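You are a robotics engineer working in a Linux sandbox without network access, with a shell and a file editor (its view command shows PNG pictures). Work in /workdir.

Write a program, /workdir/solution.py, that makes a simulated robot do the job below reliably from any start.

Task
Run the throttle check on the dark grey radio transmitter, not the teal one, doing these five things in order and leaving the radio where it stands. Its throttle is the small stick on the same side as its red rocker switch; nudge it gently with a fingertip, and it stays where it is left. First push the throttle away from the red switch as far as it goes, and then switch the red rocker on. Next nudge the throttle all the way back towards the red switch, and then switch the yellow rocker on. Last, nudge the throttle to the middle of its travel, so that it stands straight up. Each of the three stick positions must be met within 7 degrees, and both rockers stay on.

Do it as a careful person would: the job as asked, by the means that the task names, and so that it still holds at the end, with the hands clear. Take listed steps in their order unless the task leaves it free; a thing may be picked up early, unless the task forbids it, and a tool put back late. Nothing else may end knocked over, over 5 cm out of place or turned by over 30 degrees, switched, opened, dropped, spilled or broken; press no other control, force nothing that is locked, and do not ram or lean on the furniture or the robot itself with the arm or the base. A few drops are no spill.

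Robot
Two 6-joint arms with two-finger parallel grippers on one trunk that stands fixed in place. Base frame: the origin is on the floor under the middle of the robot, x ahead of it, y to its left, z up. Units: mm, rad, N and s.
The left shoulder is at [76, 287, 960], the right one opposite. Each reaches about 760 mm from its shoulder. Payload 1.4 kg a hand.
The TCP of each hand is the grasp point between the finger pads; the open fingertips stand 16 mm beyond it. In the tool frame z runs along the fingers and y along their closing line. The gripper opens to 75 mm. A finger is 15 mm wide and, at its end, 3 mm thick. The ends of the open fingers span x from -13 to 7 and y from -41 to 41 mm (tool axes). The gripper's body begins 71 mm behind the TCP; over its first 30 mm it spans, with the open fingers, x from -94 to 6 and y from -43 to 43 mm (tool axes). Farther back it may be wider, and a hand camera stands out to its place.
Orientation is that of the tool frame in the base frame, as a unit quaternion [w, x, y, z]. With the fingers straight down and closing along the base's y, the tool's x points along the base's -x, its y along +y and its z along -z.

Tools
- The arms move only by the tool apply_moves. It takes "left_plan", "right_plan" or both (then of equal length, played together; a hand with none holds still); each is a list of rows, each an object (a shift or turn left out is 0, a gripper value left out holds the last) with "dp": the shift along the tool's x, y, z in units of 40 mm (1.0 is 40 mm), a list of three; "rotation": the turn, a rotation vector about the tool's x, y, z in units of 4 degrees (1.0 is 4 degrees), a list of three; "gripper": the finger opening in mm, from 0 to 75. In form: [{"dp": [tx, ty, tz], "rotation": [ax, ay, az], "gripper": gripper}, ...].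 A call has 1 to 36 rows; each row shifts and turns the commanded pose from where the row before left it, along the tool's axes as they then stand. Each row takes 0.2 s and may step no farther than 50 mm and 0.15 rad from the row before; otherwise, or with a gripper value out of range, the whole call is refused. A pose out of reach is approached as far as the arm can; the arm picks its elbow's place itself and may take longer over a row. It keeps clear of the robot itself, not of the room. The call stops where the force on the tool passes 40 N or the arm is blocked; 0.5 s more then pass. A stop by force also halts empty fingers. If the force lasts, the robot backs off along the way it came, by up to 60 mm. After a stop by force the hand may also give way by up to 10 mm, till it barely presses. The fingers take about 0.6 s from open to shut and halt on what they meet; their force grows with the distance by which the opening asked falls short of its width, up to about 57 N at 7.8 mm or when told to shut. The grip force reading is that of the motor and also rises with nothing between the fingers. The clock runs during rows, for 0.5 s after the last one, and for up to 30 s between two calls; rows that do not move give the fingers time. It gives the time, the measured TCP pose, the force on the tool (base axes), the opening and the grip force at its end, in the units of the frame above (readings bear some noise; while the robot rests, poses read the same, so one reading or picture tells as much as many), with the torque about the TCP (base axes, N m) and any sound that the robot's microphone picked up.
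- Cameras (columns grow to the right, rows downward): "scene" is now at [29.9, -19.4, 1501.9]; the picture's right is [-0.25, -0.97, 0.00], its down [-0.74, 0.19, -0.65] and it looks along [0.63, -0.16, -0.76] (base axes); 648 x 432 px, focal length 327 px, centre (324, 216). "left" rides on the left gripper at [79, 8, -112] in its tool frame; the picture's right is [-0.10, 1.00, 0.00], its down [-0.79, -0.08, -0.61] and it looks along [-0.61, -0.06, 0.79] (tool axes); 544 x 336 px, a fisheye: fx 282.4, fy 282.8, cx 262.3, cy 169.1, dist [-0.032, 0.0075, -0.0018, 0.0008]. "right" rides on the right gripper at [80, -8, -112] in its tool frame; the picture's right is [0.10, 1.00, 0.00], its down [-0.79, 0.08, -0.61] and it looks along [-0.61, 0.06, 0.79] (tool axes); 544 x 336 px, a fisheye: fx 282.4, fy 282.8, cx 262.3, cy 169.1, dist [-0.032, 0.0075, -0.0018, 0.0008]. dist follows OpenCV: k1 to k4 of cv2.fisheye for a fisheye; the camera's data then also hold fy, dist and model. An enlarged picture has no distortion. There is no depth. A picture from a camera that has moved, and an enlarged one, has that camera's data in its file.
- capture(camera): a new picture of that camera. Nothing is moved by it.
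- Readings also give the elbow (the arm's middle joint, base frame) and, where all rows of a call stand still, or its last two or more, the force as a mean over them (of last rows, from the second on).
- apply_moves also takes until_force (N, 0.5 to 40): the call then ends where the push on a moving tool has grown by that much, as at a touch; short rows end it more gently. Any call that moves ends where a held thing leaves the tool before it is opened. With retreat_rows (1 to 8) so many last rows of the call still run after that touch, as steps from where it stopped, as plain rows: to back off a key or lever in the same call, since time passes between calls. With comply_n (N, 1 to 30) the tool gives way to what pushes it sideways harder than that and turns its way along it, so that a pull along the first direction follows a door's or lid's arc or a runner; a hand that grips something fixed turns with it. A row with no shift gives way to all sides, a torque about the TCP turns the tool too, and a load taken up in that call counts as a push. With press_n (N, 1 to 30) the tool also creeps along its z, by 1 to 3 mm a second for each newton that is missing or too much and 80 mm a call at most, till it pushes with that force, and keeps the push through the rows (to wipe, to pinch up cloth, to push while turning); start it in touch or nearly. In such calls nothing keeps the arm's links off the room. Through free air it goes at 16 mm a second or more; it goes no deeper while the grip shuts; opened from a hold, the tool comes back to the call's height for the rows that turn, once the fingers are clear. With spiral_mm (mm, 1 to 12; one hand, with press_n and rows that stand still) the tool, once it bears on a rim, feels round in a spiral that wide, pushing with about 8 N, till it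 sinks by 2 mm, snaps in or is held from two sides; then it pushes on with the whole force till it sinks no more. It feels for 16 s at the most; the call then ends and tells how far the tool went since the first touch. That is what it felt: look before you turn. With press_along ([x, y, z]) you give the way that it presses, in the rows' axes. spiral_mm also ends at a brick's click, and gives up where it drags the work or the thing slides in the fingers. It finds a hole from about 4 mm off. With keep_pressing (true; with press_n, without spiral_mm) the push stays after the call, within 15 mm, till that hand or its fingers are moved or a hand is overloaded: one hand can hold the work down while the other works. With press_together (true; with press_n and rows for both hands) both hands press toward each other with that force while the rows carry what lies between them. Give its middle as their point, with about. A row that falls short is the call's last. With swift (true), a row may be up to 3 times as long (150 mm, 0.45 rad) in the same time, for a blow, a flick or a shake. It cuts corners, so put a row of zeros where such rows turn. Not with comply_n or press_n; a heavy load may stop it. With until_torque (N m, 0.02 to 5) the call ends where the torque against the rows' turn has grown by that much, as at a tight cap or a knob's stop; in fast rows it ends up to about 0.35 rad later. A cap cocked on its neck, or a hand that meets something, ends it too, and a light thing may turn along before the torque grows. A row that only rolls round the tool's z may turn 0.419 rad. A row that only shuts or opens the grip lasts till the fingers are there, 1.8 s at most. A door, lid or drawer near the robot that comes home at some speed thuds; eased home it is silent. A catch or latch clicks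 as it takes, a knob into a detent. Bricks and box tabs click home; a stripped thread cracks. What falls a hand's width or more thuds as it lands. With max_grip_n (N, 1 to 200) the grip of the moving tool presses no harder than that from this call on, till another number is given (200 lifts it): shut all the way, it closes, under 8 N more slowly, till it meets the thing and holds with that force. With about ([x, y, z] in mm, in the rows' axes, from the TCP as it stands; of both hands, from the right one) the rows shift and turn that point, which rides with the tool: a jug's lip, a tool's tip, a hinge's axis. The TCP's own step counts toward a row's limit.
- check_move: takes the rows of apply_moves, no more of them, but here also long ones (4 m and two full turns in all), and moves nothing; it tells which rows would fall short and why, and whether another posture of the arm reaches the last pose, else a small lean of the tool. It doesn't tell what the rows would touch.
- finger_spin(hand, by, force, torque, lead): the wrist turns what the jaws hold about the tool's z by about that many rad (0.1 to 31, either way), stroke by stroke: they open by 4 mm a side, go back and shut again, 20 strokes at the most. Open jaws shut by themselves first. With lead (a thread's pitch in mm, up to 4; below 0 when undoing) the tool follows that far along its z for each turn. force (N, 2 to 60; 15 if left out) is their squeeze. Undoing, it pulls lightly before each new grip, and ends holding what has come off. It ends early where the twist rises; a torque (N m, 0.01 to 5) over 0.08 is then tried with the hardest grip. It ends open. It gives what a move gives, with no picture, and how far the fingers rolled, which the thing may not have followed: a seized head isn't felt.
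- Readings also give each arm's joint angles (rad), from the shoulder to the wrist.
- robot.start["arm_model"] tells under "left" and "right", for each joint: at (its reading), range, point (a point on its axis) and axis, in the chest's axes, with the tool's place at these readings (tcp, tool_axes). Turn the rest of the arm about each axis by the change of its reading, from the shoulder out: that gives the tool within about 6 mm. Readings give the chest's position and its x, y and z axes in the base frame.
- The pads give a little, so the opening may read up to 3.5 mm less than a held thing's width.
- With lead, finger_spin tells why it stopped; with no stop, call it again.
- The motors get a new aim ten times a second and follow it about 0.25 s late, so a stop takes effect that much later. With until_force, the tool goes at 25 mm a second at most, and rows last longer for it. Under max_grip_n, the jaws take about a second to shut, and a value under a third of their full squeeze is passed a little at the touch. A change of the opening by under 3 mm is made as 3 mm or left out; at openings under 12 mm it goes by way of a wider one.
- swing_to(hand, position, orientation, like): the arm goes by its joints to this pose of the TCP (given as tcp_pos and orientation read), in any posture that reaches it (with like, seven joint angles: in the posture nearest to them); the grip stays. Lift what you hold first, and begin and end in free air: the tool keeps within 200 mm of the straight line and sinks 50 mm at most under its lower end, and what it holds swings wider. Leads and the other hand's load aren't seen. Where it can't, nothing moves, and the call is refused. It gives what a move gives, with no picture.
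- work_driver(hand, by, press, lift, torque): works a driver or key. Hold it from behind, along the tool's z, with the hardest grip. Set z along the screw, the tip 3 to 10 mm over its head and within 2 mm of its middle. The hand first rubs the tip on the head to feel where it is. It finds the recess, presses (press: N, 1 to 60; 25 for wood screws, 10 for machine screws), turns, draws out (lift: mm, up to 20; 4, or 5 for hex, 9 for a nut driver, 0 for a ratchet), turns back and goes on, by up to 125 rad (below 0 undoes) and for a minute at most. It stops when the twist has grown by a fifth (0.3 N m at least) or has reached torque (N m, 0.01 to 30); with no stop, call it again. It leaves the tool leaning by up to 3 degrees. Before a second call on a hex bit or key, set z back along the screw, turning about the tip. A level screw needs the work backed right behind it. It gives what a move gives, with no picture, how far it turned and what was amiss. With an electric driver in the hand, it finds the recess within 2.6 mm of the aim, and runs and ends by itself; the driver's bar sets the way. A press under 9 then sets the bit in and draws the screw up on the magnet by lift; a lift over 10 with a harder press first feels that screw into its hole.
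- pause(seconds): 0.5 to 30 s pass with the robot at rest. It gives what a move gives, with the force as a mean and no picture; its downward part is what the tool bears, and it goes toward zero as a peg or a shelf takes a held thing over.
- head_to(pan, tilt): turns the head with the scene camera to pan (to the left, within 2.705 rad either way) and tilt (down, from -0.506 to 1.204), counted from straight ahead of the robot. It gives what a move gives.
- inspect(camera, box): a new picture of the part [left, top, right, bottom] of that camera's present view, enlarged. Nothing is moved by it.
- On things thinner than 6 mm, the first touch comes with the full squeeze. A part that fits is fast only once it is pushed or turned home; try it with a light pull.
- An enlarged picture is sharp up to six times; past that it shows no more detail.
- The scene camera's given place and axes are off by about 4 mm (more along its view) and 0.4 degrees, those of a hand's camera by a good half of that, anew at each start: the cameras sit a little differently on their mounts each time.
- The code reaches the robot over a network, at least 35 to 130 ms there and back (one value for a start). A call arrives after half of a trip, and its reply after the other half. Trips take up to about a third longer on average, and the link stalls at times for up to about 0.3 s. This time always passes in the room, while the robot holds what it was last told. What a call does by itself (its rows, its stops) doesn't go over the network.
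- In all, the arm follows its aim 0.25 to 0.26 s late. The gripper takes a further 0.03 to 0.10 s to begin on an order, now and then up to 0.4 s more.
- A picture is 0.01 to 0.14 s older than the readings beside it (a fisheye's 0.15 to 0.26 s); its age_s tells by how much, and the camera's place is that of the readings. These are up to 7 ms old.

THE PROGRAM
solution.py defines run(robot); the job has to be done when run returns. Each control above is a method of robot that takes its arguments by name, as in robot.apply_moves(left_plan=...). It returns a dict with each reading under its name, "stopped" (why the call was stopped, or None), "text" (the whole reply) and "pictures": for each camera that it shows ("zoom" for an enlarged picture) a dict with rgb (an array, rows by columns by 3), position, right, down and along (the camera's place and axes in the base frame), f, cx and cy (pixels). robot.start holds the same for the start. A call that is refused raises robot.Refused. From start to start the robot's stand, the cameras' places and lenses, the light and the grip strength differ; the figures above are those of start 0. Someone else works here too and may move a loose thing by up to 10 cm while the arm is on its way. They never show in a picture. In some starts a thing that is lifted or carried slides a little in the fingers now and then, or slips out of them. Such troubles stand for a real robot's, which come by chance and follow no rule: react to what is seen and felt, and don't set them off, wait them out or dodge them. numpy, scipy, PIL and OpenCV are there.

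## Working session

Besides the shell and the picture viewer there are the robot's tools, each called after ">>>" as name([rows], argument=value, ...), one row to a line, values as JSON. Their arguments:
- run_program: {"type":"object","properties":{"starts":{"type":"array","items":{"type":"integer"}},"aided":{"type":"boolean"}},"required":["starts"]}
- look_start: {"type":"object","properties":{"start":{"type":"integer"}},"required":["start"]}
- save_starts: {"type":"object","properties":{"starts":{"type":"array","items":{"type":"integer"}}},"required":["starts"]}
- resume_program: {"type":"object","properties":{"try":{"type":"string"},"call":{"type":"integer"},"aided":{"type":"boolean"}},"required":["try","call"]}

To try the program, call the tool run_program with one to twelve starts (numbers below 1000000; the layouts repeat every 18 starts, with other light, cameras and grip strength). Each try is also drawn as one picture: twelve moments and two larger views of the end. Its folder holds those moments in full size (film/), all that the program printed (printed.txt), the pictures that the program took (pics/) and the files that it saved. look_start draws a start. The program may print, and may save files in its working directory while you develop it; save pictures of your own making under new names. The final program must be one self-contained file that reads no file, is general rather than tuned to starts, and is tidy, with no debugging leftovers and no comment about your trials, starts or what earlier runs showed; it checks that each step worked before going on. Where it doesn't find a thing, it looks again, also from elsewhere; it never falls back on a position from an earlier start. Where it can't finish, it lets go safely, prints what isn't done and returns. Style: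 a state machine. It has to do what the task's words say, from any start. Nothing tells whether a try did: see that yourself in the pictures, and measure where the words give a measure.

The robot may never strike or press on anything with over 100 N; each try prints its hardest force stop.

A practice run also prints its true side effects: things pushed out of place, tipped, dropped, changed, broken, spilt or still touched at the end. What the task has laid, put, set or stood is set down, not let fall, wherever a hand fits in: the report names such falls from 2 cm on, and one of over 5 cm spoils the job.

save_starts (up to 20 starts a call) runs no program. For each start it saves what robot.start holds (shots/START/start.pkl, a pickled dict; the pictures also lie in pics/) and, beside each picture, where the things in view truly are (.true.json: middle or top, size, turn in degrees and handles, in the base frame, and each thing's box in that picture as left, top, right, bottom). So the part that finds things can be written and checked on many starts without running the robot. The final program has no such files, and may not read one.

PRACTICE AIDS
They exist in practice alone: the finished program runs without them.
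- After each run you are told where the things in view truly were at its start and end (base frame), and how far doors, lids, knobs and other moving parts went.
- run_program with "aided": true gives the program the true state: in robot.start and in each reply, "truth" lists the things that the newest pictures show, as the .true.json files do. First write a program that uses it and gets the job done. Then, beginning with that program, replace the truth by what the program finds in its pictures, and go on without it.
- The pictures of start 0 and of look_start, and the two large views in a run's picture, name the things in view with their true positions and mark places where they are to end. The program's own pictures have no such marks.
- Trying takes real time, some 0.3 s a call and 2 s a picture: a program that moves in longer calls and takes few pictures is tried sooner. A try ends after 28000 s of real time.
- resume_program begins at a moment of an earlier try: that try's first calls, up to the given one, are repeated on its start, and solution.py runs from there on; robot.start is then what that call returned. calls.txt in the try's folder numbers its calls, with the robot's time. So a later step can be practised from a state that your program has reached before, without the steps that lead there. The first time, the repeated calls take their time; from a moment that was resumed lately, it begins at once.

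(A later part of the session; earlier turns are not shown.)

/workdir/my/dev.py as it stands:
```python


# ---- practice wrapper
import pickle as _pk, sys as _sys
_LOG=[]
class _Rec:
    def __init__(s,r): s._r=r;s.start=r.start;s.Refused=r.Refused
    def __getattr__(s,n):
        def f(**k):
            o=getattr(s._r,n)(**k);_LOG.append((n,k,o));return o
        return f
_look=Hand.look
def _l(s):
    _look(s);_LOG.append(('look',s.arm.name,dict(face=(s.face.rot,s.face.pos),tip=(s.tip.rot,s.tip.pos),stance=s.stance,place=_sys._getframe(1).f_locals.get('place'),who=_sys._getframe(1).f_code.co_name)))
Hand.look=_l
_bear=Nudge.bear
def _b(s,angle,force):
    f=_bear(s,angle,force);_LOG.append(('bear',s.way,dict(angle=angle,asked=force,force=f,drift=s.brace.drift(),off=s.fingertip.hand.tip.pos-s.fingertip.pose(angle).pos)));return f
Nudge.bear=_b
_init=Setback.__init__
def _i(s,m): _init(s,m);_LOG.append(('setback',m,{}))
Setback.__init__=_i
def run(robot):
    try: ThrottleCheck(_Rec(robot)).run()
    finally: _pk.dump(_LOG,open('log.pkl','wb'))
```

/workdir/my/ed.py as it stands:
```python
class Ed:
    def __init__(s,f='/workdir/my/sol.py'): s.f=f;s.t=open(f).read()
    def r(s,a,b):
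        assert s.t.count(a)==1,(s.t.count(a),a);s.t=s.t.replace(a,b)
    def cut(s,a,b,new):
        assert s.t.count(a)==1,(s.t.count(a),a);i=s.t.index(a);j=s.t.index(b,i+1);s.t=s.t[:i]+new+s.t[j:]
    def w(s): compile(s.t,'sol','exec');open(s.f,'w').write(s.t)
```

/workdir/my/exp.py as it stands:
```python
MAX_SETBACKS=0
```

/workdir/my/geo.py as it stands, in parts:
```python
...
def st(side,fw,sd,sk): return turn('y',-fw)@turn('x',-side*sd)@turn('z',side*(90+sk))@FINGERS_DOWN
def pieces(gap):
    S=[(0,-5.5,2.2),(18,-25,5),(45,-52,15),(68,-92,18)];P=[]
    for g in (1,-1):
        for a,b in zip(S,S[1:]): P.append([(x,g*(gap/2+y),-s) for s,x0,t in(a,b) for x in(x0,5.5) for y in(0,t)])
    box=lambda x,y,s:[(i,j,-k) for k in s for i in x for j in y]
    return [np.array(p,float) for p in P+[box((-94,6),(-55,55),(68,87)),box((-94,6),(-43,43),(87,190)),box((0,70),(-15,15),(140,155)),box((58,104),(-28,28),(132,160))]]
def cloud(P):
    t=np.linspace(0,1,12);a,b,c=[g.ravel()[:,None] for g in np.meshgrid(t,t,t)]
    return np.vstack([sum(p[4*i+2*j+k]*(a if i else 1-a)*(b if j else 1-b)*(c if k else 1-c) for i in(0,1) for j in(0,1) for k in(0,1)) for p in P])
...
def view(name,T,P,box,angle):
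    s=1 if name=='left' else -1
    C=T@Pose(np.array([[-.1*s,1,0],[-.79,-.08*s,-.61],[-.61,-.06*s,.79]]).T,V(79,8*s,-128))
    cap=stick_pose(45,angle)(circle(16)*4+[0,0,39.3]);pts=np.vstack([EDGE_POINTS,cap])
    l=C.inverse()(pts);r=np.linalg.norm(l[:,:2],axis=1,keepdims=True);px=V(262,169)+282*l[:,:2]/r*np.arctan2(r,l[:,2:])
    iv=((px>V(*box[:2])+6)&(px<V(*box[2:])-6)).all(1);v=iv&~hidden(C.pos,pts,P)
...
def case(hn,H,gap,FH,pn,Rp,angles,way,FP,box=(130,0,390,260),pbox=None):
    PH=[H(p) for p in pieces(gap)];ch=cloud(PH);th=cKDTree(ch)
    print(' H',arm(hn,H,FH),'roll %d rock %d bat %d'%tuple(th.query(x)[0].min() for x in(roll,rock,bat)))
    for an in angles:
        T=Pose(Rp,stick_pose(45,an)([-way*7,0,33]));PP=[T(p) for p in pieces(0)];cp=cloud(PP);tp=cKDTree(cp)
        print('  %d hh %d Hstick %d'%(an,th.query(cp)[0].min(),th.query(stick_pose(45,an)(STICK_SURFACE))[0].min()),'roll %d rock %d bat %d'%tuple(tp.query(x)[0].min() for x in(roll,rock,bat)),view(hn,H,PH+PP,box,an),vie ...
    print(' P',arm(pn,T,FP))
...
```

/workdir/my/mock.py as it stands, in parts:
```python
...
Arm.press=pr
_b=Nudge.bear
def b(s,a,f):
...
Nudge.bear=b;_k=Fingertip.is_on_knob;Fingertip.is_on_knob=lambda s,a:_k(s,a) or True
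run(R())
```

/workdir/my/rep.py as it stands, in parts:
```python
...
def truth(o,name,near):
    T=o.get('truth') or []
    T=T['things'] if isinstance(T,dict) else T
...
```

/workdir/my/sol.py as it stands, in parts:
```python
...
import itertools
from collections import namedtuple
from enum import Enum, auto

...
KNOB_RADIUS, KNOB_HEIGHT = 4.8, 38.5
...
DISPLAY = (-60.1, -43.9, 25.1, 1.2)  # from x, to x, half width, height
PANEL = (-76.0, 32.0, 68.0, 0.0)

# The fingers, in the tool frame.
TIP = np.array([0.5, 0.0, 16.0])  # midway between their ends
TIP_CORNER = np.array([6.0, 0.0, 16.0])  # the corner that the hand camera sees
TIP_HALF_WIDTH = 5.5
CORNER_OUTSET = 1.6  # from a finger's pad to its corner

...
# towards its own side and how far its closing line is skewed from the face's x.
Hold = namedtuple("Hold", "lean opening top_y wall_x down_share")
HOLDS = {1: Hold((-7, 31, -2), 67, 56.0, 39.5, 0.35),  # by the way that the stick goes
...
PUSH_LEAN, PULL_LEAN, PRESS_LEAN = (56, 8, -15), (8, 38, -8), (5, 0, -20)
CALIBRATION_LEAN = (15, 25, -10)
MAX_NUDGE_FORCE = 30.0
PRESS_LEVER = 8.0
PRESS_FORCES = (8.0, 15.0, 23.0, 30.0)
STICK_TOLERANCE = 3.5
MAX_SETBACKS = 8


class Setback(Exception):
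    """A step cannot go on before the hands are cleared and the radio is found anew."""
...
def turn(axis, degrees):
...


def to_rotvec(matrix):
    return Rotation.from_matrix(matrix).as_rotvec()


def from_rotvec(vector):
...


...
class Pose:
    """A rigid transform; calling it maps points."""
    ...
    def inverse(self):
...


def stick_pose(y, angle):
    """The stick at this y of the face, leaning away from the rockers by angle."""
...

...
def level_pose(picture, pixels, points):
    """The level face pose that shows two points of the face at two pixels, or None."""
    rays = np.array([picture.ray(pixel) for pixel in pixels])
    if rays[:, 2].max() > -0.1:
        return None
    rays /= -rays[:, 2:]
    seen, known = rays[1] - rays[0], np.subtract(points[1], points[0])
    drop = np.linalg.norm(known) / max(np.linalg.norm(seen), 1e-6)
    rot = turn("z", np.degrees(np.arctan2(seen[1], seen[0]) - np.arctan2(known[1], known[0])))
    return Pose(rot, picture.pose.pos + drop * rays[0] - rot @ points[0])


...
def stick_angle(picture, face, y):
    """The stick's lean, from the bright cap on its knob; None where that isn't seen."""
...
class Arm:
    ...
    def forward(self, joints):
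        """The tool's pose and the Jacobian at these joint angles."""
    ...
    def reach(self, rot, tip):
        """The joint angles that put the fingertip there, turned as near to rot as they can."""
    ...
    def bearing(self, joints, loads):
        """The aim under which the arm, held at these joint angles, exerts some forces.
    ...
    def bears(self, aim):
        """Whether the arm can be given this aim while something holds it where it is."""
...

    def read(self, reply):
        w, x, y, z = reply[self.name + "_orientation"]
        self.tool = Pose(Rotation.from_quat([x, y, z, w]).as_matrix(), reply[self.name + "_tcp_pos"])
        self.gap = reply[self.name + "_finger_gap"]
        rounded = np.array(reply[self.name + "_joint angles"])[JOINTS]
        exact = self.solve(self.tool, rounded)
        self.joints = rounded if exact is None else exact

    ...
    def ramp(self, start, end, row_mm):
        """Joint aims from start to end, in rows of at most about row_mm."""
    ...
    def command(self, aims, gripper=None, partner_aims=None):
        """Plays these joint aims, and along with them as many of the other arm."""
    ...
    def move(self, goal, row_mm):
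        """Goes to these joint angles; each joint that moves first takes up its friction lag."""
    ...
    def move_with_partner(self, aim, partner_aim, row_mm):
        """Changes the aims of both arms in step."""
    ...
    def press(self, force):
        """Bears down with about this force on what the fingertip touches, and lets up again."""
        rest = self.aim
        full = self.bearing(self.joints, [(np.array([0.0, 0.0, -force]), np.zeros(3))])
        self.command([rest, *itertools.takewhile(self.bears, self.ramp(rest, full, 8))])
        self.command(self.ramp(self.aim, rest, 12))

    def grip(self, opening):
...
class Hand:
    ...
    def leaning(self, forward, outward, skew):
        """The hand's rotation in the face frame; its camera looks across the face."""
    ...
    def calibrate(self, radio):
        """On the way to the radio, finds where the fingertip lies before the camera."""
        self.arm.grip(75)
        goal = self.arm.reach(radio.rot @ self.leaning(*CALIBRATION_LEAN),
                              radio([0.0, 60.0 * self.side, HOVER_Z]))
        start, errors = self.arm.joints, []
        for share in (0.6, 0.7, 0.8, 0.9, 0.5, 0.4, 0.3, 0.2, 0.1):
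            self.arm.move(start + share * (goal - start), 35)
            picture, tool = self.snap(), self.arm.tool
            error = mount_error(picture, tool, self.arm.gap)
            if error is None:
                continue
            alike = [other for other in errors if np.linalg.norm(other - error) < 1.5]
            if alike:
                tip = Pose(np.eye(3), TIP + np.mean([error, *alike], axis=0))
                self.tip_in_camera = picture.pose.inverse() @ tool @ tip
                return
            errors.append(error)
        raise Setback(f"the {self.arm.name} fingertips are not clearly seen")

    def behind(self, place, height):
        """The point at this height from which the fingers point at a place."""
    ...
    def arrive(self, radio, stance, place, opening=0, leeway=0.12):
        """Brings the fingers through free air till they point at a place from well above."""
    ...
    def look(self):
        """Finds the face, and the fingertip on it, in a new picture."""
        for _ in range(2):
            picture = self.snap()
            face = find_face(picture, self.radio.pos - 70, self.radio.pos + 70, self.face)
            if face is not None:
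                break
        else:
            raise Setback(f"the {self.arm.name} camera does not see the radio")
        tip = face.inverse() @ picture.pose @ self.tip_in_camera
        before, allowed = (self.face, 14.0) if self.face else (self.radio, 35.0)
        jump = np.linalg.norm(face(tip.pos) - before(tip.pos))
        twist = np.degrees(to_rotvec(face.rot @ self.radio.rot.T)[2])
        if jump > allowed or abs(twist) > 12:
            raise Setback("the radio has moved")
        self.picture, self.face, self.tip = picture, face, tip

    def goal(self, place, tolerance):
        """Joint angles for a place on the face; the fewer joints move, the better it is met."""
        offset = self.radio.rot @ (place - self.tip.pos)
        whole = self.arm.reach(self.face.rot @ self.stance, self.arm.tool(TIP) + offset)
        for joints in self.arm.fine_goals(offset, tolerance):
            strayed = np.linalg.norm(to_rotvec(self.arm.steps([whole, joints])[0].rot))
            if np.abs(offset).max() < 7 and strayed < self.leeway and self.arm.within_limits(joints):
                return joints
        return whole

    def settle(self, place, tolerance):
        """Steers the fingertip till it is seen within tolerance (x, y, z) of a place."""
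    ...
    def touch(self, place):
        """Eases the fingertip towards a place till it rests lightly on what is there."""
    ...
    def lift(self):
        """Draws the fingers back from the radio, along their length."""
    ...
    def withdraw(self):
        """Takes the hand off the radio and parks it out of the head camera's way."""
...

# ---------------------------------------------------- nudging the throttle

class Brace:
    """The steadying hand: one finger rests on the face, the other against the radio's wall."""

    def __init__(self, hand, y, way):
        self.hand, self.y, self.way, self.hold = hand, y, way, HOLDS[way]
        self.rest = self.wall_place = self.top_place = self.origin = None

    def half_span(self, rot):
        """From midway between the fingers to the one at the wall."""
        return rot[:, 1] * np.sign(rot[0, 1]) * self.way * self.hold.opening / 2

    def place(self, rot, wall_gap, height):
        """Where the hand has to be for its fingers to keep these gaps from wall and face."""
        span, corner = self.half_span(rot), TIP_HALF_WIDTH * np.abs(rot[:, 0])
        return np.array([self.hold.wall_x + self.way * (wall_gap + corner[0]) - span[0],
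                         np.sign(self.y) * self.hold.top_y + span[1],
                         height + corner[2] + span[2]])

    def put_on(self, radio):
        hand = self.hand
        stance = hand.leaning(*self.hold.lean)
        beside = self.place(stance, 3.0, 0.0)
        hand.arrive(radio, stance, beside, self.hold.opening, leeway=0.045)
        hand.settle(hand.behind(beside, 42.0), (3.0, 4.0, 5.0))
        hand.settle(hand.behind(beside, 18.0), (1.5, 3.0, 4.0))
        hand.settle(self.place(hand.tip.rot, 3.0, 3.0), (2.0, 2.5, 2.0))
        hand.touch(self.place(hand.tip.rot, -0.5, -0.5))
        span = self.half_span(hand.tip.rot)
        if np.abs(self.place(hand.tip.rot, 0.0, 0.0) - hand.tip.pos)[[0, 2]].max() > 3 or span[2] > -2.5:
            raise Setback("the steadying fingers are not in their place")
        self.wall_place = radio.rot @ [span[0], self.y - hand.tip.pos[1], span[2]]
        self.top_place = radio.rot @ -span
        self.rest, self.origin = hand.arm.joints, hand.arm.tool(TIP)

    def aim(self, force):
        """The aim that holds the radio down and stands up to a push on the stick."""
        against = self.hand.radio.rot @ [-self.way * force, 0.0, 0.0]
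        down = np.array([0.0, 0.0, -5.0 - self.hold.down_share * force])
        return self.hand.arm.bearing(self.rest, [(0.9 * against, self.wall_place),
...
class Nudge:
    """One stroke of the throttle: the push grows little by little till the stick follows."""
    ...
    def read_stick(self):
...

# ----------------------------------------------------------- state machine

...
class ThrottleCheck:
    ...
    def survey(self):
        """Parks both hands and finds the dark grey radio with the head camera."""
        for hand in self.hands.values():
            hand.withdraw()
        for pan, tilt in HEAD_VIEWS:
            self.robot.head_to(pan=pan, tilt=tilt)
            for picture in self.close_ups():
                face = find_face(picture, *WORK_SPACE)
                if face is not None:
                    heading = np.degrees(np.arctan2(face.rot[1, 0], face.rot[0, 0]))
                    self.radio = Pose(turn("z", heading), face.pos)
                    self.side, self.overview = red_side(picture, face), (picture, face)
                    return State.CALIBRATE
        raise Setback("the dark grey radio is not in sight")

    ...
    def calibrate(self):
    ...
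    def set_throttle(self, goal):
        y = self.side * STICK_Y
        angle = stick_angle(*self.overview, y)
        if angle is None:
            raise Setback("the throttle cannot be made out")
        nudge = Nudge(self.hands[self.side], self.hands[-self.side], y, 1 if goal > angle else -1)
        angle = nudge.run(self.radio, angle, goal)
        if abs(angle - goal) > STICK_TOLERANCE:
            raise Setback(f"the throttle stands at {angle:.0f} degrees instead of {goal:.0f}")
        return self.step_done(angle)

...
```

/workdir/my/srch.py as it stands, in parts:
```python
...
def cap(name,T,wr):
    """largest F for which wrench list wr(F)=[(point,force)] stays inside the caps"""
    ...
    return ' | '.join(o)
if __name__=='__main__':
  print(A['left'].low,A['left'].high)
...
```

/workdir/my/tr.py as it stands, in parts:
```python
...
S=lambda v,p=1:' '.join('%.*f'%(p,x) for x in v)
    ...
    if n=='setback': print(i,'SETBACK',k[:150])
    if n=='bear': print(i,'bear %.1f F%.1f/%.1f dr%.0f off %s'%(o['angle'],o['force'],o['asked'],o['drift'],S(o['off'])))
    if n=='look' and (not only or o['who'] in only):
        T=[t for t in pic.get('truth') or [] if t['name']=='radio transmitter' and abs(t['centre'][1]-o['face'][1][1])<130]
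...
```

View /workdir/my/m.png

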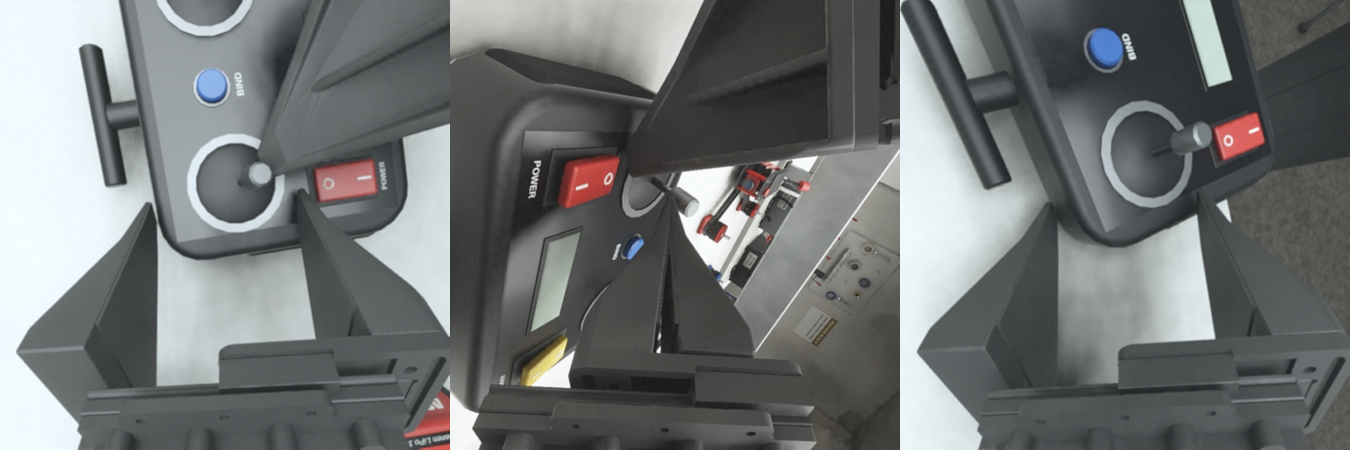

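```bash
cd /workdir/my && python3 - <<'E'
import pickle
from sol import *
np.set_printoptions(precision=1,suppress=True,linewidth=200)
L=pickle.load(open('../runs/021_start0/log.pkl','rb'))
for i in (63,90,120,144,150,156,161):
    o=L[i][2];print(i,o['left_tcp_pos'],o['right_tcp_pos'],o['left_force'],o['right_force'],o['right_finger_gap'],o['left_finger_gap'],o['right_joint angles'][4:])
print([(t['name'][6:12],t['centre'],t.get('now'),t.get('yaw'),t.get('tilt')) for t in L[158][2]['truth'] if t['name'] in('radio transmitter','radio throttle stick')])
for i in (47,153):
    R,p=L[i][2]['tip'];print(*[p+R@[x,y,0] for x in(-5.5,5.5) for y in(33.5,-33.5)])
E
```

```text
63 [548.2, 55.0, 792.4] [517.3, 42.8, 812.7] [-5.8, 0.9, 2.8] [-4.0, -3.2, 2.8] 0.0 66.9 [-0.443, 2.028, 1.74]
90 [545.2, 53.8, 789.8] [520.6, 39.2, 813.9] [7.8, -0.6, 5.8] [-5.0, 1.0, 0.1] 0.0 67.3 [-0.445, 2.037, 1.738]
120 [542.0, 52.3, 787.3] [522.8, 36.9, 814.8] [12.7, -0.5, 9.3] [-12.3, -0.9, -0.4] 0.0 67.3 [-0.447, 2.042, 1.742]
144 [539.3, 51.5, 786.0] [524.5, 35.0, 815.6] [9.7, 0.1, 10.1] [-17.5, 0.8, -1.2] 0.0 67.6 [-0.449, 2.046, 1.742]
150 [539.0, 51.1, 785.8] [525.0, 34.6, 815.8] [19.2, -0.5, 10.1] [-18.4, 0.6, -0.8] 0.0 67.6 [-0.449, 2.047, 1.744]
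156 [425.3, 55.8, 767.2] [605.5, -17.2, 916.3] [2.9, 2.6, 11.3] [3.5, 0.3, -4.7] 0.0 67.3 [-0.705, 2.234, 1.784]
161 [542.3, 59.3, 773.7] [523.1, 42.1, 822.3] [-8.3, 1.4, 2.5] [0.8, -1.6, 1.1] 0.0 66.9 [-0.452, 2.032, 1.74]
[('thrott', [410.0, 34.0, 800.0], -8.1, None, None), ('transm', [412.0, -12.0, 759.0], None, -82.0, 0), ('thrott', [529.0, -255.0, 797.0], -26.0, None, None), ('transm', [533.0, -300.0, 759.0], None, -90.0, 0)]
[-25.8  61.6   1.9] [40.7 57.3 -4.2] [-25.9  52.3   7.8] [40.7 48.   1.7]
[-26.3  61.6   1.7] [40.3 56.3 -3.4] [-26.6  52.4   7.6] [40.  47.1  2.5]
```

```bash
cd /workdir/my && cat > exp2.py <<'E'
def _exp(t):
    t.survey();h=t.hands[1];a=h.arm;h.calibrate(t.radio)
    V=lambda *x:np.array(x,float)
    h.arrive(t.radio,h.leaning(3,0,-8),V(10,60,0))
    for nm,x,y in [('face',28,20),('recess',13,45),('ring',21,45),('bezel',-50,67),('display',-52,5),('antenna',60,25)]:
        h.settle(V(x,y,42),(3,3,5));h.settle(V(x,y,14),(1.5,1.5,3));h.settle(V(x,y,7),(1,1,2))
        h.touch(V(x,y,-6));a.command(a.ramp(a.aim,a.bearing(a.joints,[(V(0,0,-4),V(0,0,0))]),4));h.look()
        print(nm,h.tip.pos.round(1),h.tip.rot[2].round(2));h.lift();h.look()
    h.withdraw()
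ThrottleCheck.run=_exp
E
cat sol.py dev.py exp2.py > ../solution.py
```

```text
(no output)
```

>>> run_program(starts=[2], aided=true)

```text
start 2: the program ran to its end; ended at 114 s after 105 calls; force stops 0; side effects: none; picture: runs/022_start2/film.png
truly, at the start (base frame, mm): radio power switch middle [442.0, 52.0, 783.0], turned to -7.0 degrees (shut -7.0, open 7.0); radio arm switch middle [442.0, -52.0, 783.0], turned to -7.0 degrees (shut -7.0, open 7.0); battery pack middle [420.0, 200.0, 759.0], turned 0.0 degrees; radio power switch middle [442.0, -248.0, 783.0], turned to -7.0 degrees (shut -7.0, open 7.0); radio throttle stick middle [479.0, -255.0, 797.0], turned to -26.0 degrees (shut -26.0, open 26.0); radio roll stick middle [492.0, -45.0, 801.0], turned to 0.0 degrees (shut -26.0, open 26.0); radio transmitter middle [483.0, 0.0, 759.0], turned -90.0 degrees; radio arm switch middle [442.0, -352.0, 783.0], turned to -7.0 degrees (shut -7.0, open 7.0); radio bind button middle [496.0, -300.0, 781.0], slid to -0.0 (shut 0.0, open 3.0); radio transmitter middle [483.0, -300.0, 759.0], turned -90.0 degrees; radio roll stick middle [492.0, -345.0, 801.0], turned to 0.0 degrees (shut -26.0, open 26.0); battery pack middle [560.0, 200.0, 762.0], turned -6.0 degrees; sign stand middle [423.0, 400.0, 781.0], turned -90.0 degrees
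truly, at the end (base frame, mm): radio throttle stick middle [485.0, 45.0, 800.0], turned to -13.0 degrees (shut -26.0, open 26.0); radio power switch middle [442.0, 52.0, 783.0], turned to -7.0 degrees (shut -7.0, open 7.0); radio arm switch middle [442.0, -52.0, 783.0], turned to -7.0 degrees (shut -7.0, open 7.0); radio power switch middle [442.0, -248.0, 783.0], turned to -7.0 degrees (shut -7.0, open 7.0); radio arm switch middle [442.0, -352.0, 783.0], turned to -7.0 degrees (shut -7.0, open 7.0); radio throttle stick middle [479.0, -255.0, 797.0], turned to -26.0 degrees (shut -26.0, open 26.0); sign stand middle [423.0, 400.0, 781.0], turned -90.0 degrees; battery pack middle [420.0, 200.0, 759.0], turned 0.0 degrees; radio roll stick middle [492.0, -345.0, 801.0], turned to 0.0 degrees (shut -26.0, open 26.0); radio transmitter middle [483.0, -300.0, 759.0], turned -90.0 degrees; radio bind button middle [496.0, -300.0, 781.0], slid to -0.0 (shut 0.0, open 3.0); battery pack middle [560.0, 200.0, 762.0], turned -6.0 degrees; radio roll stick middle [492.0, -45.0, 801.0], turned to 0.0 degrees (shut -26.0, open 26.0); video goggles middle [627.0, 359.0, 789.0], turned -80.0 degrees; radio transmitter middle [483.0, 0.0, 759.0], turned -90.0 degrees; radio bind button middle [496.0, 0.0, 781.0], slid to -0.0 (shut 0.0, open 3.0)
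truly, parts that move: radio power switch turns from -7 (shut) to 7 (open) degrees: -7 at the start, -7 to -7 on the way, -7 at the end; radio arm switch turns from -7 (shut) to 7 (open) degrees: -7 at the start, -7 to -7 on the way, -7 at the end; radio power switch turns from -7 (shut) to 7 (open) degrees: -7 at the start, -7 to -7 on the way, -7 at the end; radio throttle stick turns from -26 (shut) to 26 (open) degrees: -26 at the start, -26 to -26 on the way, -26 at the end; radio roll stick turns from -26 (shut) to 26 (open) degrees: 0 at the start, 0 to 0 on the way, 0 at the end; radio arm switch turns from -7 (shut) to 7 (open) degrees: -7 at the start, -7 to -7 on the way, -7 at the end; radio bind button slides from 0 (shut) to 3 (open) mm: -0 at the start, -0 to -0 on the way, -0 at the end; radio roll stick turns from -26 (shut) to 26 (open) degrees: 0 at the start, 0 to 0 on the way, 0 at the end
face [27.3 19.6  0.7] [-0.01 -0.05 -1.  ]
recess [15.4 44.6  0.7] [-0.   -0.06 -1.  ]
ring [22.  45.1  0.7] [-0.01 -0.05 -1.  ]
bezel [-50.2  66.6   0.8] [-0.   -0.05 -1.  ]
display [-52.6   3.4   0.9] [-0.   -0.05 -1.  ]
antenna [ 49.6  32.7 -16.7] [-0.05 -0.12 -0.99]
```

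```bash
cd /workdir/my && cat > s3.py <<'E'
from srch import *
B=(110,10,414,314)
facep=np.array([(x,y,0) for x in range(-84,40,4) for y in range(-80,81,4)])
def test(p,h,hp,gap=0,s=10):
    R=st(1,*p);H=Pose(st(-1,*h),V(*hp));PH=[H(x) for x in pieces(gap)];th=cKDTree(cloud(PH))
    print(p,'edge',(R@V(-1.08,-.16,-1)/1.48).round(2),'H',h,cap('right',H,lambda F:[(H.pos,V(-.45*F,0,-F))]),'roll %d rock %d'%tuple(th.query(x)[0].min() for x in(roll,rock)))
    for an,dz in((-26,.1),(26,-.35)):
        k=stick_pose(45,an)([-4.8,0,35]);T=Pose(R,k-R@V(-5.5-1.08*s,-2.2-.16*s,-s));PP=[T(x) for x in pieces(0)];cp=cloud(PP);tp=cKDTree(cp)
        print('  ',an,cap('left',T,lambda F:[(k,F*V(1,0,dz))]).replace(' j6','/'),'hh %d'%th.query(cp)[0].min(),'rock %d bat %d face %d'%tuple(tp.query(x)[0].min() for x in(rock,bat,facep)),view('left',T,PH+PP,B,an),view('right',H,PH+PP,B,an))
if __name__=='__main__':
    test((30,38,-8),(5,15,-15),(-52,32,2))
    test((42,38,-8),(0,15,-20),(-54,32,2))
    test((52,38,-8),(-5,20,-20),(-60,32,2))
E
python3 s3.py
```

```text
(30, 38, -8) edge [0.13 0.97 0.19] H (5, 15, -15) 24.5a el1.18 j61.83 | 25.5a el1.65 j61.79 | 24.5a el1.50 j61.89 roll 20 rock 7
   -26 26.0a el1.86/1.73 | 26.0a el2.02/1.86 | 26.0a el2.11/1.76 hh 0 rock 13 bat 22 face 16 l in260 ringT26 ringR0 disp18 pan20 cap0 r in272 ringT21 ringR0 disp9 pan19 cap0
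   26 34.0a el1.69/1.71 | 33.5a el1.88/1.84 | 33.5a el1.96/1.74 hh 0 rock 27 bat 24 face 20 l in220 ringT51 ringR0 disp1 pan11 cap0 r in272 ringT45 ringR0 disp2 pan10 cap0
(42, 38, -8) edge [0.09 0.97 0.21] H (0, 15, -20) 26.5a el0.99 j61.74 | 27.5a el1.52 j61.69 | 27.0a el1.37 j61.79 roll 13 rock 7
   -26 27.0a el2.00/1.69 | 26.5a el2.14/1.80 | 27.0a el2.23/1.72 hh 3 rock 11 bat 16 face 15 l in256 ringT15 ringR0 disp44 pan19 cap0 r in272 ringT31 ringR0 disp11 pan17 cap16
   26 34.55 el1.85/1.67 | 33.55 el2.01/1.78 | 34.05 el2.10/1.70 hh 0 rock 20 bat 20 face 18 l in203 ringT57 ringR0 disp29 pan11 cap0 r in272 ringT34 ringR0 disp7 pan13 cap0
(52, 38, -8) edge [0.05 0.97 0.22] H (-5, 20, -20) 27.5a el0.97 j61.73 | 29.0a el1.50 j61.67 | 28.0a el1.36 j61.78 roll 9 rock 7
   -26 28.5a el2.09/1.65 | 28.0a el2.21/1.74 | 28.5a el2.31/1.68 hh 9 rock 9 bat 10 face 7 l in251 ringT17 ringR0 disp34 pan16 cap0 r in270 ringT48 ringR0 disp2 pan17 cap16
   26 34.55 el1.95/1.64 | 33.55 el2.09/1.72 | 34.05 el2.18/1.66 hh 20 rock 11 bat 13 face 7 l in193 ringT64 ringR0 disp12 pan13 cap0 r in270 ringT28 ringR0 disp2 pan22 cap8
```

```bash
cd /workdir/my && cp sol.py sol_tipon.py && python3 - <<'E'
from ed import Ed
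e=Ed()
e.cut('# ---------------------------------------------------- nudging','# ----------------------------------------------------------- state machine','''# ---------------------------------------------------- nudging the throttle

class Push:
    """Nudges the throttle away from the rockers, with one hand.

    One finger stands on the face and holds the radio down. As the hand opens step
    by step, the tip of the other finger moves the knob.
    """

    def __init__(self, hand, y):
        self.hand, self.arm, self.y = hand, hand.arm, y
        self.anchor = self.rot = None  # the standing finger's place and the hand's turn, base frame

    def pose(self, foot, angle):
        """The hand's rotation and opening with one finger at foot and the other at the knob."""
        stick = stick_pose(self.y, angle)
        toward = stick.inverse()(foot)[:2]
        span = stick([*KNOB_RADIUS * toward / np.linalg.norm(toward), PUSH_HEIGHT]) - foot
        slope = np.degrees(np.arcsin(span[2] / np.linalg.norm(span)))
        rot = turn("z", heading(span)) @ self.hand.leaning(slope, PUSH_OUTWARD, 0)
        return rot, np.linalg.norm(span) - 2 * TIP_THICKNESS

    def to_pusher(self, rot):
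        """From midway between the fingers to the outer edge of the one that pushes."""
        return rot[:, 1] * -self.hand.side * (self.arm.gap / 2 + TIP_THICKNESS)

    def foot(self):
        """Where the standing finger is seen on the face."""
        return self.hand.tip.pos - self.to_pusher(self.hand.tip.rot)

    def is_at_knob(self, angle):
        pusher = self.hand.tip.pos + self.to_pusher(self.hand.tip.rot)
        _, aside, height = stick_pose(self.y, angle).inverse()(pusher)
        return abs(aside) < 6.0 and abs(height - PUSH_HEIGHT) < 5.0

    def stand(self, radio, angle):
        hand = self.hand
        foot = np.multiply(PUSH_FOOT, [1, np.sign(self.y), 1])
        rot, opening = self.pose(foot, angle)
        hand.arrive(radio, rot, foot + [20.0, 0.0, 0.0], opening - 9.0)
        place = foot + self.to_pusher(rot)
        hand.settle(hand.behind(place, place[2] + 26), (4.0, 4.0, 5.0))
        hand.settle(hand.behind(place, place[2] + 5), (2.5, 2.5, 2.5))
        hand.touch(hand.tip.pos - [0.0, 0.0, self.foot()[2]])
        self.rot = self.arm.tool.rot
        self.anchor = self.arm.tool(TIP) - self.to_pusher(self.rot)

    def bear(self, force, opening=None):
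        """Bears down on the standing finger, and a little forward."""
        along = self.hand.radio.rot @ [PUSH_FORWARD_SHARE, 0.0, -1.0]
        half = self.to_pusher(self.rot)
        joints = self.arm.reach(self.rot, self.anchor + half)
        _, aim = self.arm.most(force, lambda f: self.arm.bearing(joints, [(f * along, -half)]))
        self.arm.command(self.arm.ramp(self.arm.aim, aim, 12), gripper=opening)

    def point_at(self, angle, opening=None):
        """Turns the hand about the standing finger, towards the knob's place at this angle."""
        hand = self.hand
        hand.stance, _ = self.pose(self.foot(), angle)
        self.rot = from_rotvec(hand.radio.rot @ to_rotvec(hand.stance @ hand.tip.rot.T)) @ self.rot
        self.bear(PUSH_HOLD_FORCE, opening)
        return hand.read_stick(self.y)

    def stroke(self, angle, goal):
        for _ in range(2):
            angle = self.point_at(angle)
        opening, stalls = self.pose(self.foot(), angle)[1] - OPENING_STEP, 0
        while goal - angle > 2.0 and stalls < 5:
            left = self.pose(self.foot(), goal)[1] - self.pose(self.foot(), angle)[1]
            count = max(1, left // OPENING_STEP)
            opening += max(OPENING_STEP, left / count)
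            if opening > MAX_OPENING:
                break
            before, angle = angle, self.point_at(angle + (goal - angle) / count, opening)
            stalls += angle - before < 1.5
            if not self.is_at_knob(angle):
                break

    def run(self, radio, angle, goal):
        """Gives the angle at which the stick is left."""
        self.stand(radio, angle)
        try:
            self.stroke(angle, goal)
        finally:
            self.arm.grip(self.arm.gap - 8.0)
            self.bear(0.0)
        return self.hand.read_stick(self.y)


class Brace:
    """The steadying hand: one finger rests on the face, the other against the near wall."""

    def __init__(self, hand, y):
        self.hand, self.arm, self.y = hand, hand.arm, y
        self.rest = self.origin = self.wall_place = self.top_place = None

    def to_top(self, rot):
        """From midway between the fingers to the one on the face."""
        return rot[:, 1] * -self.hand.side * BRACE_OPENING / 2

    def place(self, rot, wall_gap, height):
        """Where the hand has to be for its fingers to keep these gaps from wall and face."""
        half, corner = self.to_top(rot), TIP_HALF_WIDTH * np.abs(rot[:, 0])
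        return np.array([NEAR_WALL_X - wall_gap - corner[0] + half[0],
                         np.sign(self.y) * BRACE_TOP_Y - half[1],
                         height + corner[2] - half[2]])

    def put_on(self, radio):
        hand = self.hand
        stance = hand.leaning(*BRACE_LEAN)
        beside = self.place(stance, 3.0, 0.0)
        hand.arrive(radio, stance, beside, BRACE_OPENING, leeway=0.06)
        hand.settle(hand.behind(beside, 22.0), (3.0, 3.0, 5.0))
        hand.settle(self.place(hand.tip.rot, 3.0, 4.0), (2.0, 2.5, 2.5))
        hand.touch(self.place(hand.tip.rot, -0.5, 0.0))
        if np.abs(self.place(hand.tip.rot, 0.0, 0.5) - hand.tip.pos).max() > 4:
            raise Setback("the steadying fingers are not in their place")
        half = self.to_top(hand.tip.rot)
        self.wall_place = radio.rot @ [-half[0], self.y - hand.tip.pos[1], -half[2]]
        self.top_place = radio.rot @ half
        self.rest, self.origin = self.arm.joints, self.arm.tool(TIP)

    def aim(self, force):
        """The aim that holds the radio down and stands up to this force on the stick."""
        against = self.hand.radio.rot @ [BRACE_SHARE * force, 0.0, 0.0]
        down = np.array([0.0, 0.0, -8.0 - 0.6 * force])
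        return self.arm.bearing(self.rest, [(against, self.wall_place), (down, self.top_place)])

    def drift(self):
        return np.linalg.norm((self.arm.tool(TIP) - self.origin)[:2])

    def let_go(self):
        self.arm.command(self.arm.ramp(self.arm.aim, self.arm.joints + self.arm.bias, 8))


class Pull:
    """Nudges the throttle towards the rockers while the other hand steadies the radio.

    The back of the fingertip lies against the knob's rim, and its force grows little
    by little till the stick follows.
    """

    def __init__(self, hand, other, y):
        self.hand, self.arm, self.y = hand, hand.arm, y
        self.brace = Brace(other, y)
        self.first_tool = self.first_pose = None  # at the first touch: as read, and on the face

    def rim(self, angle):
        return stick_pose(self.y, angle)([KNOB_RADIUS, 0.0, KNOB_HEIGHT])

    def pose(self, angle):
        """The fingertip's pose on the face as it touches the stick at this angle."""
        rot = turn("y", PULL_ROLL * angle) @ self.hand.leaning(*PULL_LEAN)
        return Pose(rot, self.rim(angle) - rot @ np.multiply(PULL_SPOT, [1, self.hand.side, 1]))

    def is_at_knob(self, angle):
        _, aside, up = self.hand.tip.pos - self.pose(angle).pos
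        return abs(aside) < 4.0 and -6.0 < up < 3.5

    def put_on(self, radio, angle):
        hand, ahead = self.hand, np.array([1.0, 0.0, 0.0])
        pose = self.pose(angle)
        hand.arrive(radio, pose.rot, pose.pos + 7 * ahead)
        angle = hand.read_stick(self.y)
        pose = self.pose(angle)
        hand.settle(hand.behind(pose.pos + 7 * ahead, 42.0), (3.0, 3.0, 5.0))
        hand.settle(pose.pos + 6 * ahead, (3.0, 3.0, 3.0))
        hand.settle(pose.pos + 2 * ahead, (2.0, 1.5, 1.5))
        hand.touch(pose.pos - ahead)
        self.first_tool, self.first_pose = self.arm.tool, pose
        return angle

    def aim(self, angle, force):
        """The aim that keeps the fingertip at the knob and draws it with this force."""
        first, now, to_base = self.first_pose, self.pose(angle), self.hand.radio.rot
        joints = self.arm.reach(to_base @ now.rot @ first.rot.T @ to_base.T @ self.first_tool.rot,
                                self.first_tool(TIP) + to_base @ (now.pos - first.pos))
        return self.arm.bearing(joints, [(to_base @ [-force, 0.0, 0.0],
                                          to_base @ (self.rim(angle) - now.pos))])

    def bear(self, angle, force):
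        """Both hands take up the force, or as much of it as they can; gives how much that is."""
        force, aim = self.arm.most(force, lambda f: self.aim(angle, f))
        self.arm.move_with_partner(aim, self.brace.arm.most(force, self.brace.aim)[1], 6)
        return force

    def stroke(self, angle, goal):
        force = 0.0
        for _ in range(50):
            if angle - goal < 1.5 or not self.is_at_knob(angle) or self.brace.drift() > 25:
                break
            force = self.bear(angle, force + np.clip(0.15 * (angle - goal), 0.7, 2.0))
            before, angle = angle, self.hand.read_stick(self.y)
            force = max(0.0, force - 0.15 * (before - angle))
        return angle

    def run(self, radio, angle, goal):
        """Gives the angle at which the stick is left."""
        self.brace.put_on(radio)
        angle = self.put_on(radio, angle)
        try:
            angle = self.stroke(angle, goal)
        finally:
            self.bear(angle, 0.0)
        off = self.arm.tool(TIP) + radio.rot @ [6.0, 0.0, 0.0]
        self.arm.move(self.arm.reach(self.arm.tool.rot, off), 3)
        self.hand.lift()
        angle = self.hand.read_stick(self.y)
        self.hand.withdraw()
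        self.brace.let_go()
        return angle


''')
e.r('''    def read(self, reply):''','''    def most(self, force, aim_for):
        """As much of a force as the arm can be asked for, and the aim for that."""
        while force > 0 and not self.bears(aim_for(force)):
            force = max(0.0, force - 0.5)
        return force, aim_for(force)

    def read(self, reply):''')
e.cut('        rest = self.aim\n','        self.command(self.ramp(self.aim, rest, 12))','''        rest, down = self.aim, np.array([0.0, 0.0, -1.0])
        _, full = self.most(force, lambda f: self.bearing(self.joints, [(f * down, np.zeros(3))]))
        self.command(self.ramp(rest, full, 8))
''')
e.r('''    def goal(self, place, tolerance):''','''    def read_stick(self, y):
        for _ in range(3):
            self.look()
            angle = stick_angle(self.picture, self.face, y)
            if angle is not None:
                return angle
        raise Setback("the throttle cannot be made out")

    def goal(self, place, tolerance):''')
e.r('(self.face, 14.0)','(self.face, 25.0)')
e.r('''def to_rotvec(matrix):''','''def heading(vector):
    return np.degrees(np.arctan2(vector[1], vector[0]))


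def to_rotvec(matrix):''')
e.r('np.degrees(np.arctan2(seen[1], seen[0]) - np.arctan2(known[1], known[0]))','heading(seen) - heading(known)')
e.r('''                    heading = np.degrees(np.arctan2(face.rot[1, 0], face.rot[0, 0]))
                    self.radio = Pose(turn("z", heading), face.pos)''','''                    self.radio = Pose(turn("z", heading(face.rot[:, 0])), face.pos)''')
e.cut('        nudge = Nudge(','        angle = nudge.run','''        near, far = self.hands[self.side], self.hands[-self.side]
        nudge = Push(far, y) if goal > angle else Pull(near, far, y)
''')
e.r('from collections import namedtuple\n','')
e.cut('Hold = namedtuple','PRESS_LEVER =','''CALIBRATION_LEAN = (15, 25, -10)
PUSH_FOOT = (-50.0, 30.0, 1.0)  # where the standing finger holds the radio down
PUSH_HEIGHT, PUSH_OUTWARD = 34.5, 8
PUSH_HOLD_FORCE, PUSH_FORWARD_SHARE = 32.0, 0.3
PULL_LEAN, PULL_ROLL = (8, 38, -8), 0.23  # the fingertip rolls with the stick by this share
PULL_SPOT = (-1.0, 3.5, -8.0)  # where it touches, from TIP
BRACE_LEAN, BRACE_OPENING, BRACE_TOP_Y, BRACE_SHARE = (16, 16, -14), 59, 37.0, 0.85
PRESS_LEAN = (5, 0, -20)
''')
e.r('TIP_HALF_WIDTH = 5.5\n','TIP_HALF_WIDTH, TIP_THICKNESS = 5.5, 2.2\nMAX_OPENING, OPENING_STEP = 75.0, 3.1  # the gripper makes no smaller steps\n')
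e.r('PANEL = (-76.0, 32.0, 68.0, 0.0)\n','PANEL = (-76.0, 32.0, 68.0, 0.0)\nNEAR_WALL_X = -84.0\n')
e.r('self.arm.grip(75)','self.arm.grip(MAX_OPENING)')
e.w()
d=Ed('dev.py')
d.cut('_bear=Nudge.bear','_init=','''_bear=Pull.bear
def _b(s,angle,force):
    f=_bear(s,angle,force);_LOG.append(('bear',0,dict(angle=angle,asked=force,force=f,drift=s.brace.drift(),off=s.hand.tip.pos-s.pose(angle).pos)));return f
Pull.bear=_b
_pa=Push.point_at
def _p(s,angle,opening=None):
    a=_pa(s,angle,opening);_LOG.append(('push',0,dict(angle=a,opening=opening or 0,gap=s.arm.gap,foot=s.foot(),on=stick_pose(s.y,a).inverse()(s.hand.tip.pos+s.to_pusher(s.hand.tip.rot)))));return a
Push.point_at=_p
''');d.w()
d=Ed('tr.py')
d.r("    if n=='look' and","""    if n=='push': print(i,'push %.1f (%s) open %.0f/%.1f foot %s on %s F %s'%(o['angle'],truth(pic,'radio throttle stick',fc),o['opening'],o['gap'],S(o['foot'][:2]),S(o['on']),S(mv['right_force'],0)))
    if n=='look': fc=o['face'][1]
    if n=='look' and""");d.r("S(o['off'])))","S(o['off'])),truth(pic,'radio throttle stick',fc))");d.w()
d=Ed('mock.py')
d.cut('_b=Nudge.bear','run(R())','''_b=Pull.bear
def b(s,a,f):
    f=_b(s,a,f);W['a']=np.clip(W['a']-max(0,f-15)*5,-26,26);return f
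Pull.bear=b;_k=Pull.is_at_knob;Pull.is_at_knob=lambda s,a:_k(s,a) or True
_pb=Push.bear
def pb(s,f,o=None):
    _pb(s,0.,o)
    if o: W['a']=min(26,W['a']+5.5)
Push.bear=pb;_k2=Push.is_at_knob;Push.is_at_knob=lambda s,a:_k2(s,a) or True
''');d.w()
E
python3 mock.py; cat sol.py dev.py exp.py > ../solution.py
```

```text
done: throttle pushed away from the red switch (+25.5 degrees)
done: red rocker switched on (+7.0 degrees)
THROTTLE_BACK: the throttle stands at -17 degrees instead of -26
done: throttle nudged back towards the red switch (-26.0 degrees)
done: yellow rocker switched on (+7.0 degrees)
done: throttle nudged to the middle (+1.5 degrees)
done: last look with the hands clear (+1.5 degrees)
```

>>> run_program(starts=[0], aided=true)

```text
start 0: the program ran to its end; ended at 60 s after 48 calls; force stops 0; side effects: none; picture: runs/023_start0/film.png
truly, at the start (base frame, mm): radio throttle stick middle [535.0, 45.0, 800.0], turned to -13.0 degrees (shut -26.0, open 26.0); radio power switch middle [492.0, 52.0, 783.0], turned to -7.0 degrees (shut -7.0, open 7.0); radio arm switch middle [492.0, -52.0, 783.0], turned to -7.0 degrees (shut -7.0, open 7.0); radio power switch middle [492.0, -248.0, 783.0], turned to -7.0 degrees (shut -7.0, open 7.0); radio roll stick middle [542.0, -45.0, 801.0], turned to 0.0 degrees (shut -26.0, open 26.0); radio throttle stick middle [529.0, -255.0, 797.0], turned to -26.0 degrees (shut -26.0, open 26.0); battery pack middle [470.0, 200.0, 759.0], turned 0.0 degrees; radio transmitter middle [533.0, 0.0, 759.0], turned -90.0 degrees; radio arm switch middle [492.0, -352.0, 783.0], turned to -7.0 degrees (shut -7.0, open 7.0); radio transmitter middle [533.0, -300.0, 759.0], turned -90.0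 degrees; radio roll stick middle [542.0, -345.0, 801.0], turned to 0.0 degrees (shut -26.0, open 26.0); sign stand middle [473.0, 400.0, 781.0], turned -90.0 degrees; battery pack middle [610.0, 200.0, 762.0], turned -6.0 degrees
truly, at the end (base frame, mm): radio throttle stick middle [569.0, 46.0, 800.0], turned to 9.1 degrees (shut -26.0, open 26.0); radio power switch middle [514.0, 51.0, 783.0], turned to -7.0 degrees (shut -7.0, open 7.0); radio arm switch middle [518.0, -53.0, 783.0], turned to -7.0 degrees (shut -7.0, open 7.0); radio power switch middle [492.0, -248.0, 783.0], turned to -7.0 degrees (shut -7.0, open 7.0); radio arm switch middle [492.0, -352.0, 783.0], turned to -7.0 degrees (shut -7.0, open 7.0); sign stand middle [473.0, 400.0, 781.0], turned -90.0 degrees; battery pack middle [470.0, 200.0, 759.0], turned 0.0 degrees; radio throttle stick middle [529.0, -255.0, 797.0], turned to -26.0 degrees (shut -26.0, open 26.0); radio roll stick middle [542.0, -345.0, 801.0], turned to 0.0 degrees (shut -26.0, open 26.0); radio transmitter middle [533.0, -300.0, 759.0], turned -90.0 degrees; battery pack middle [610.0, 200.0, 762.0], turned -6.0 degrees
truly, parts that move: radio throttle stick turns from -26 (shut) to 26 (open) degrees: -13 at the start, -13 to -13 on the way, -13 at the end; radio power switch turns from -7 (shut) to 7 (open) degrees: -7 at the start, -7 to -7 on the way, -7 at the end; radio arm switch turns from -7 (shut) to 7 (open) degrees: -7 at the start, -7 to -7 on the way, -7 at the end; radio power switch turns from -7 (shut) to 7 (open) degrees: -7 at the start, -7 to -7 on the way, -7 at the end; radio roll stick turns from -26 (shut) to 26 (open) degrees: 0 at the start, 0 to 0 on the way, 0 at the end; radio throttle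 stick turns from -26 (shut) to 26 (open) degrees: -26 at the start, -26 to -26 on the way, -26 at the end; radio arm switch turns from -7 (shut) to 7 (open) degrees: -7 at the start, -7 to -7 on the way, -7 at the end; radio roll stick turns from -26 (shut) to 26 (open) degrees: 0 at the start, 0 to 0 on the way, 0 at the end
THROTTLE_AWAY: the throttle cannot be made out
not done: throttle pushed away from the red switch; red rocker switched on; throttle nudged back towards the red switch; yellow rocker switched on; throttle nudged to the middle; last look with the hands clear
```

```bash
cd /workdir/my && python3 tr.py 023_start0 0 999
```

```text
20 r arri -58 0 60 e -27.5 -29.6 58.9 r1 -13.0 533 0 -90 0
23 r sett -48 25 35 e -0.2 -1.5 -1.9 r0 -13.0 533 0 -90 0
26 r sett -38 33 15 e -0.3 -0.9 -0.4 r0 -13.0 533 0 -90 0
29 r touc -36 34 11 e 1.4 1.0 1.7 r4 -13.0 533 0 -90 0
32 r read -37 35 10  r1 -13.0 533 0 -90 0
33 push -12.6 (-13.0) open 0/32.3 foot -52.1 29.2 on -15.1 -5.1 30.7 F -7 2 28
36 r read -37 35 10  r0 -13.0 533 0 -90 0
37 push -12.6 (-13.0) open 0/32.3 foot -52.1 29.2 on -15.4 -4.9 31.1 F -6 2 28
40 r read -32 36 13  r2 -11.4 535 -1 -90 0
41 push -10.8 (-11.4) open 44/43.3 foot -52.0 29.2 on -6.3 -2.5 34.8 F -6 2 28
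44 r read -32 36 13  r2 -10.7 546 -1 -91 0
45 push -10.0 (-10.7) open 48/44.8 foot -52.4 28.9 on -5.7 -2.3 34.7 F -5 1 25
48 r read -31 36 14  r1  -5.4 547 -1 -91 0
49 push -4.6 (-5.4) open 51/47.9 foot -52.4 28.9 on -5.9 -1.6 34.6 F -10 -0 25
52 r read -29 36 14  r2   0.3 553 -2 -92 0
53 push -0.0 (0.3) open 54/51.7 foot -52.6 28.6 on -5.4 -1.3 35.5 F -7 0 25
56 r read -28 36 15  r3   5.3 566 -4 -94 0
57 push 0.8 (5.3) open 57/55.5 foot -52.9 28.4 on -2.8 -1.0 37.3 F -8 -0 24
60 r read -26 36 16  r2   9.1 576 -4 -95 0
62 r read -26 36 16  r2   9.1 576 -4 -95 0
64 r read -26 36 16  r2   9.1 576 -4 -95 0
65 SETBACK the throttle cannot be made out
```

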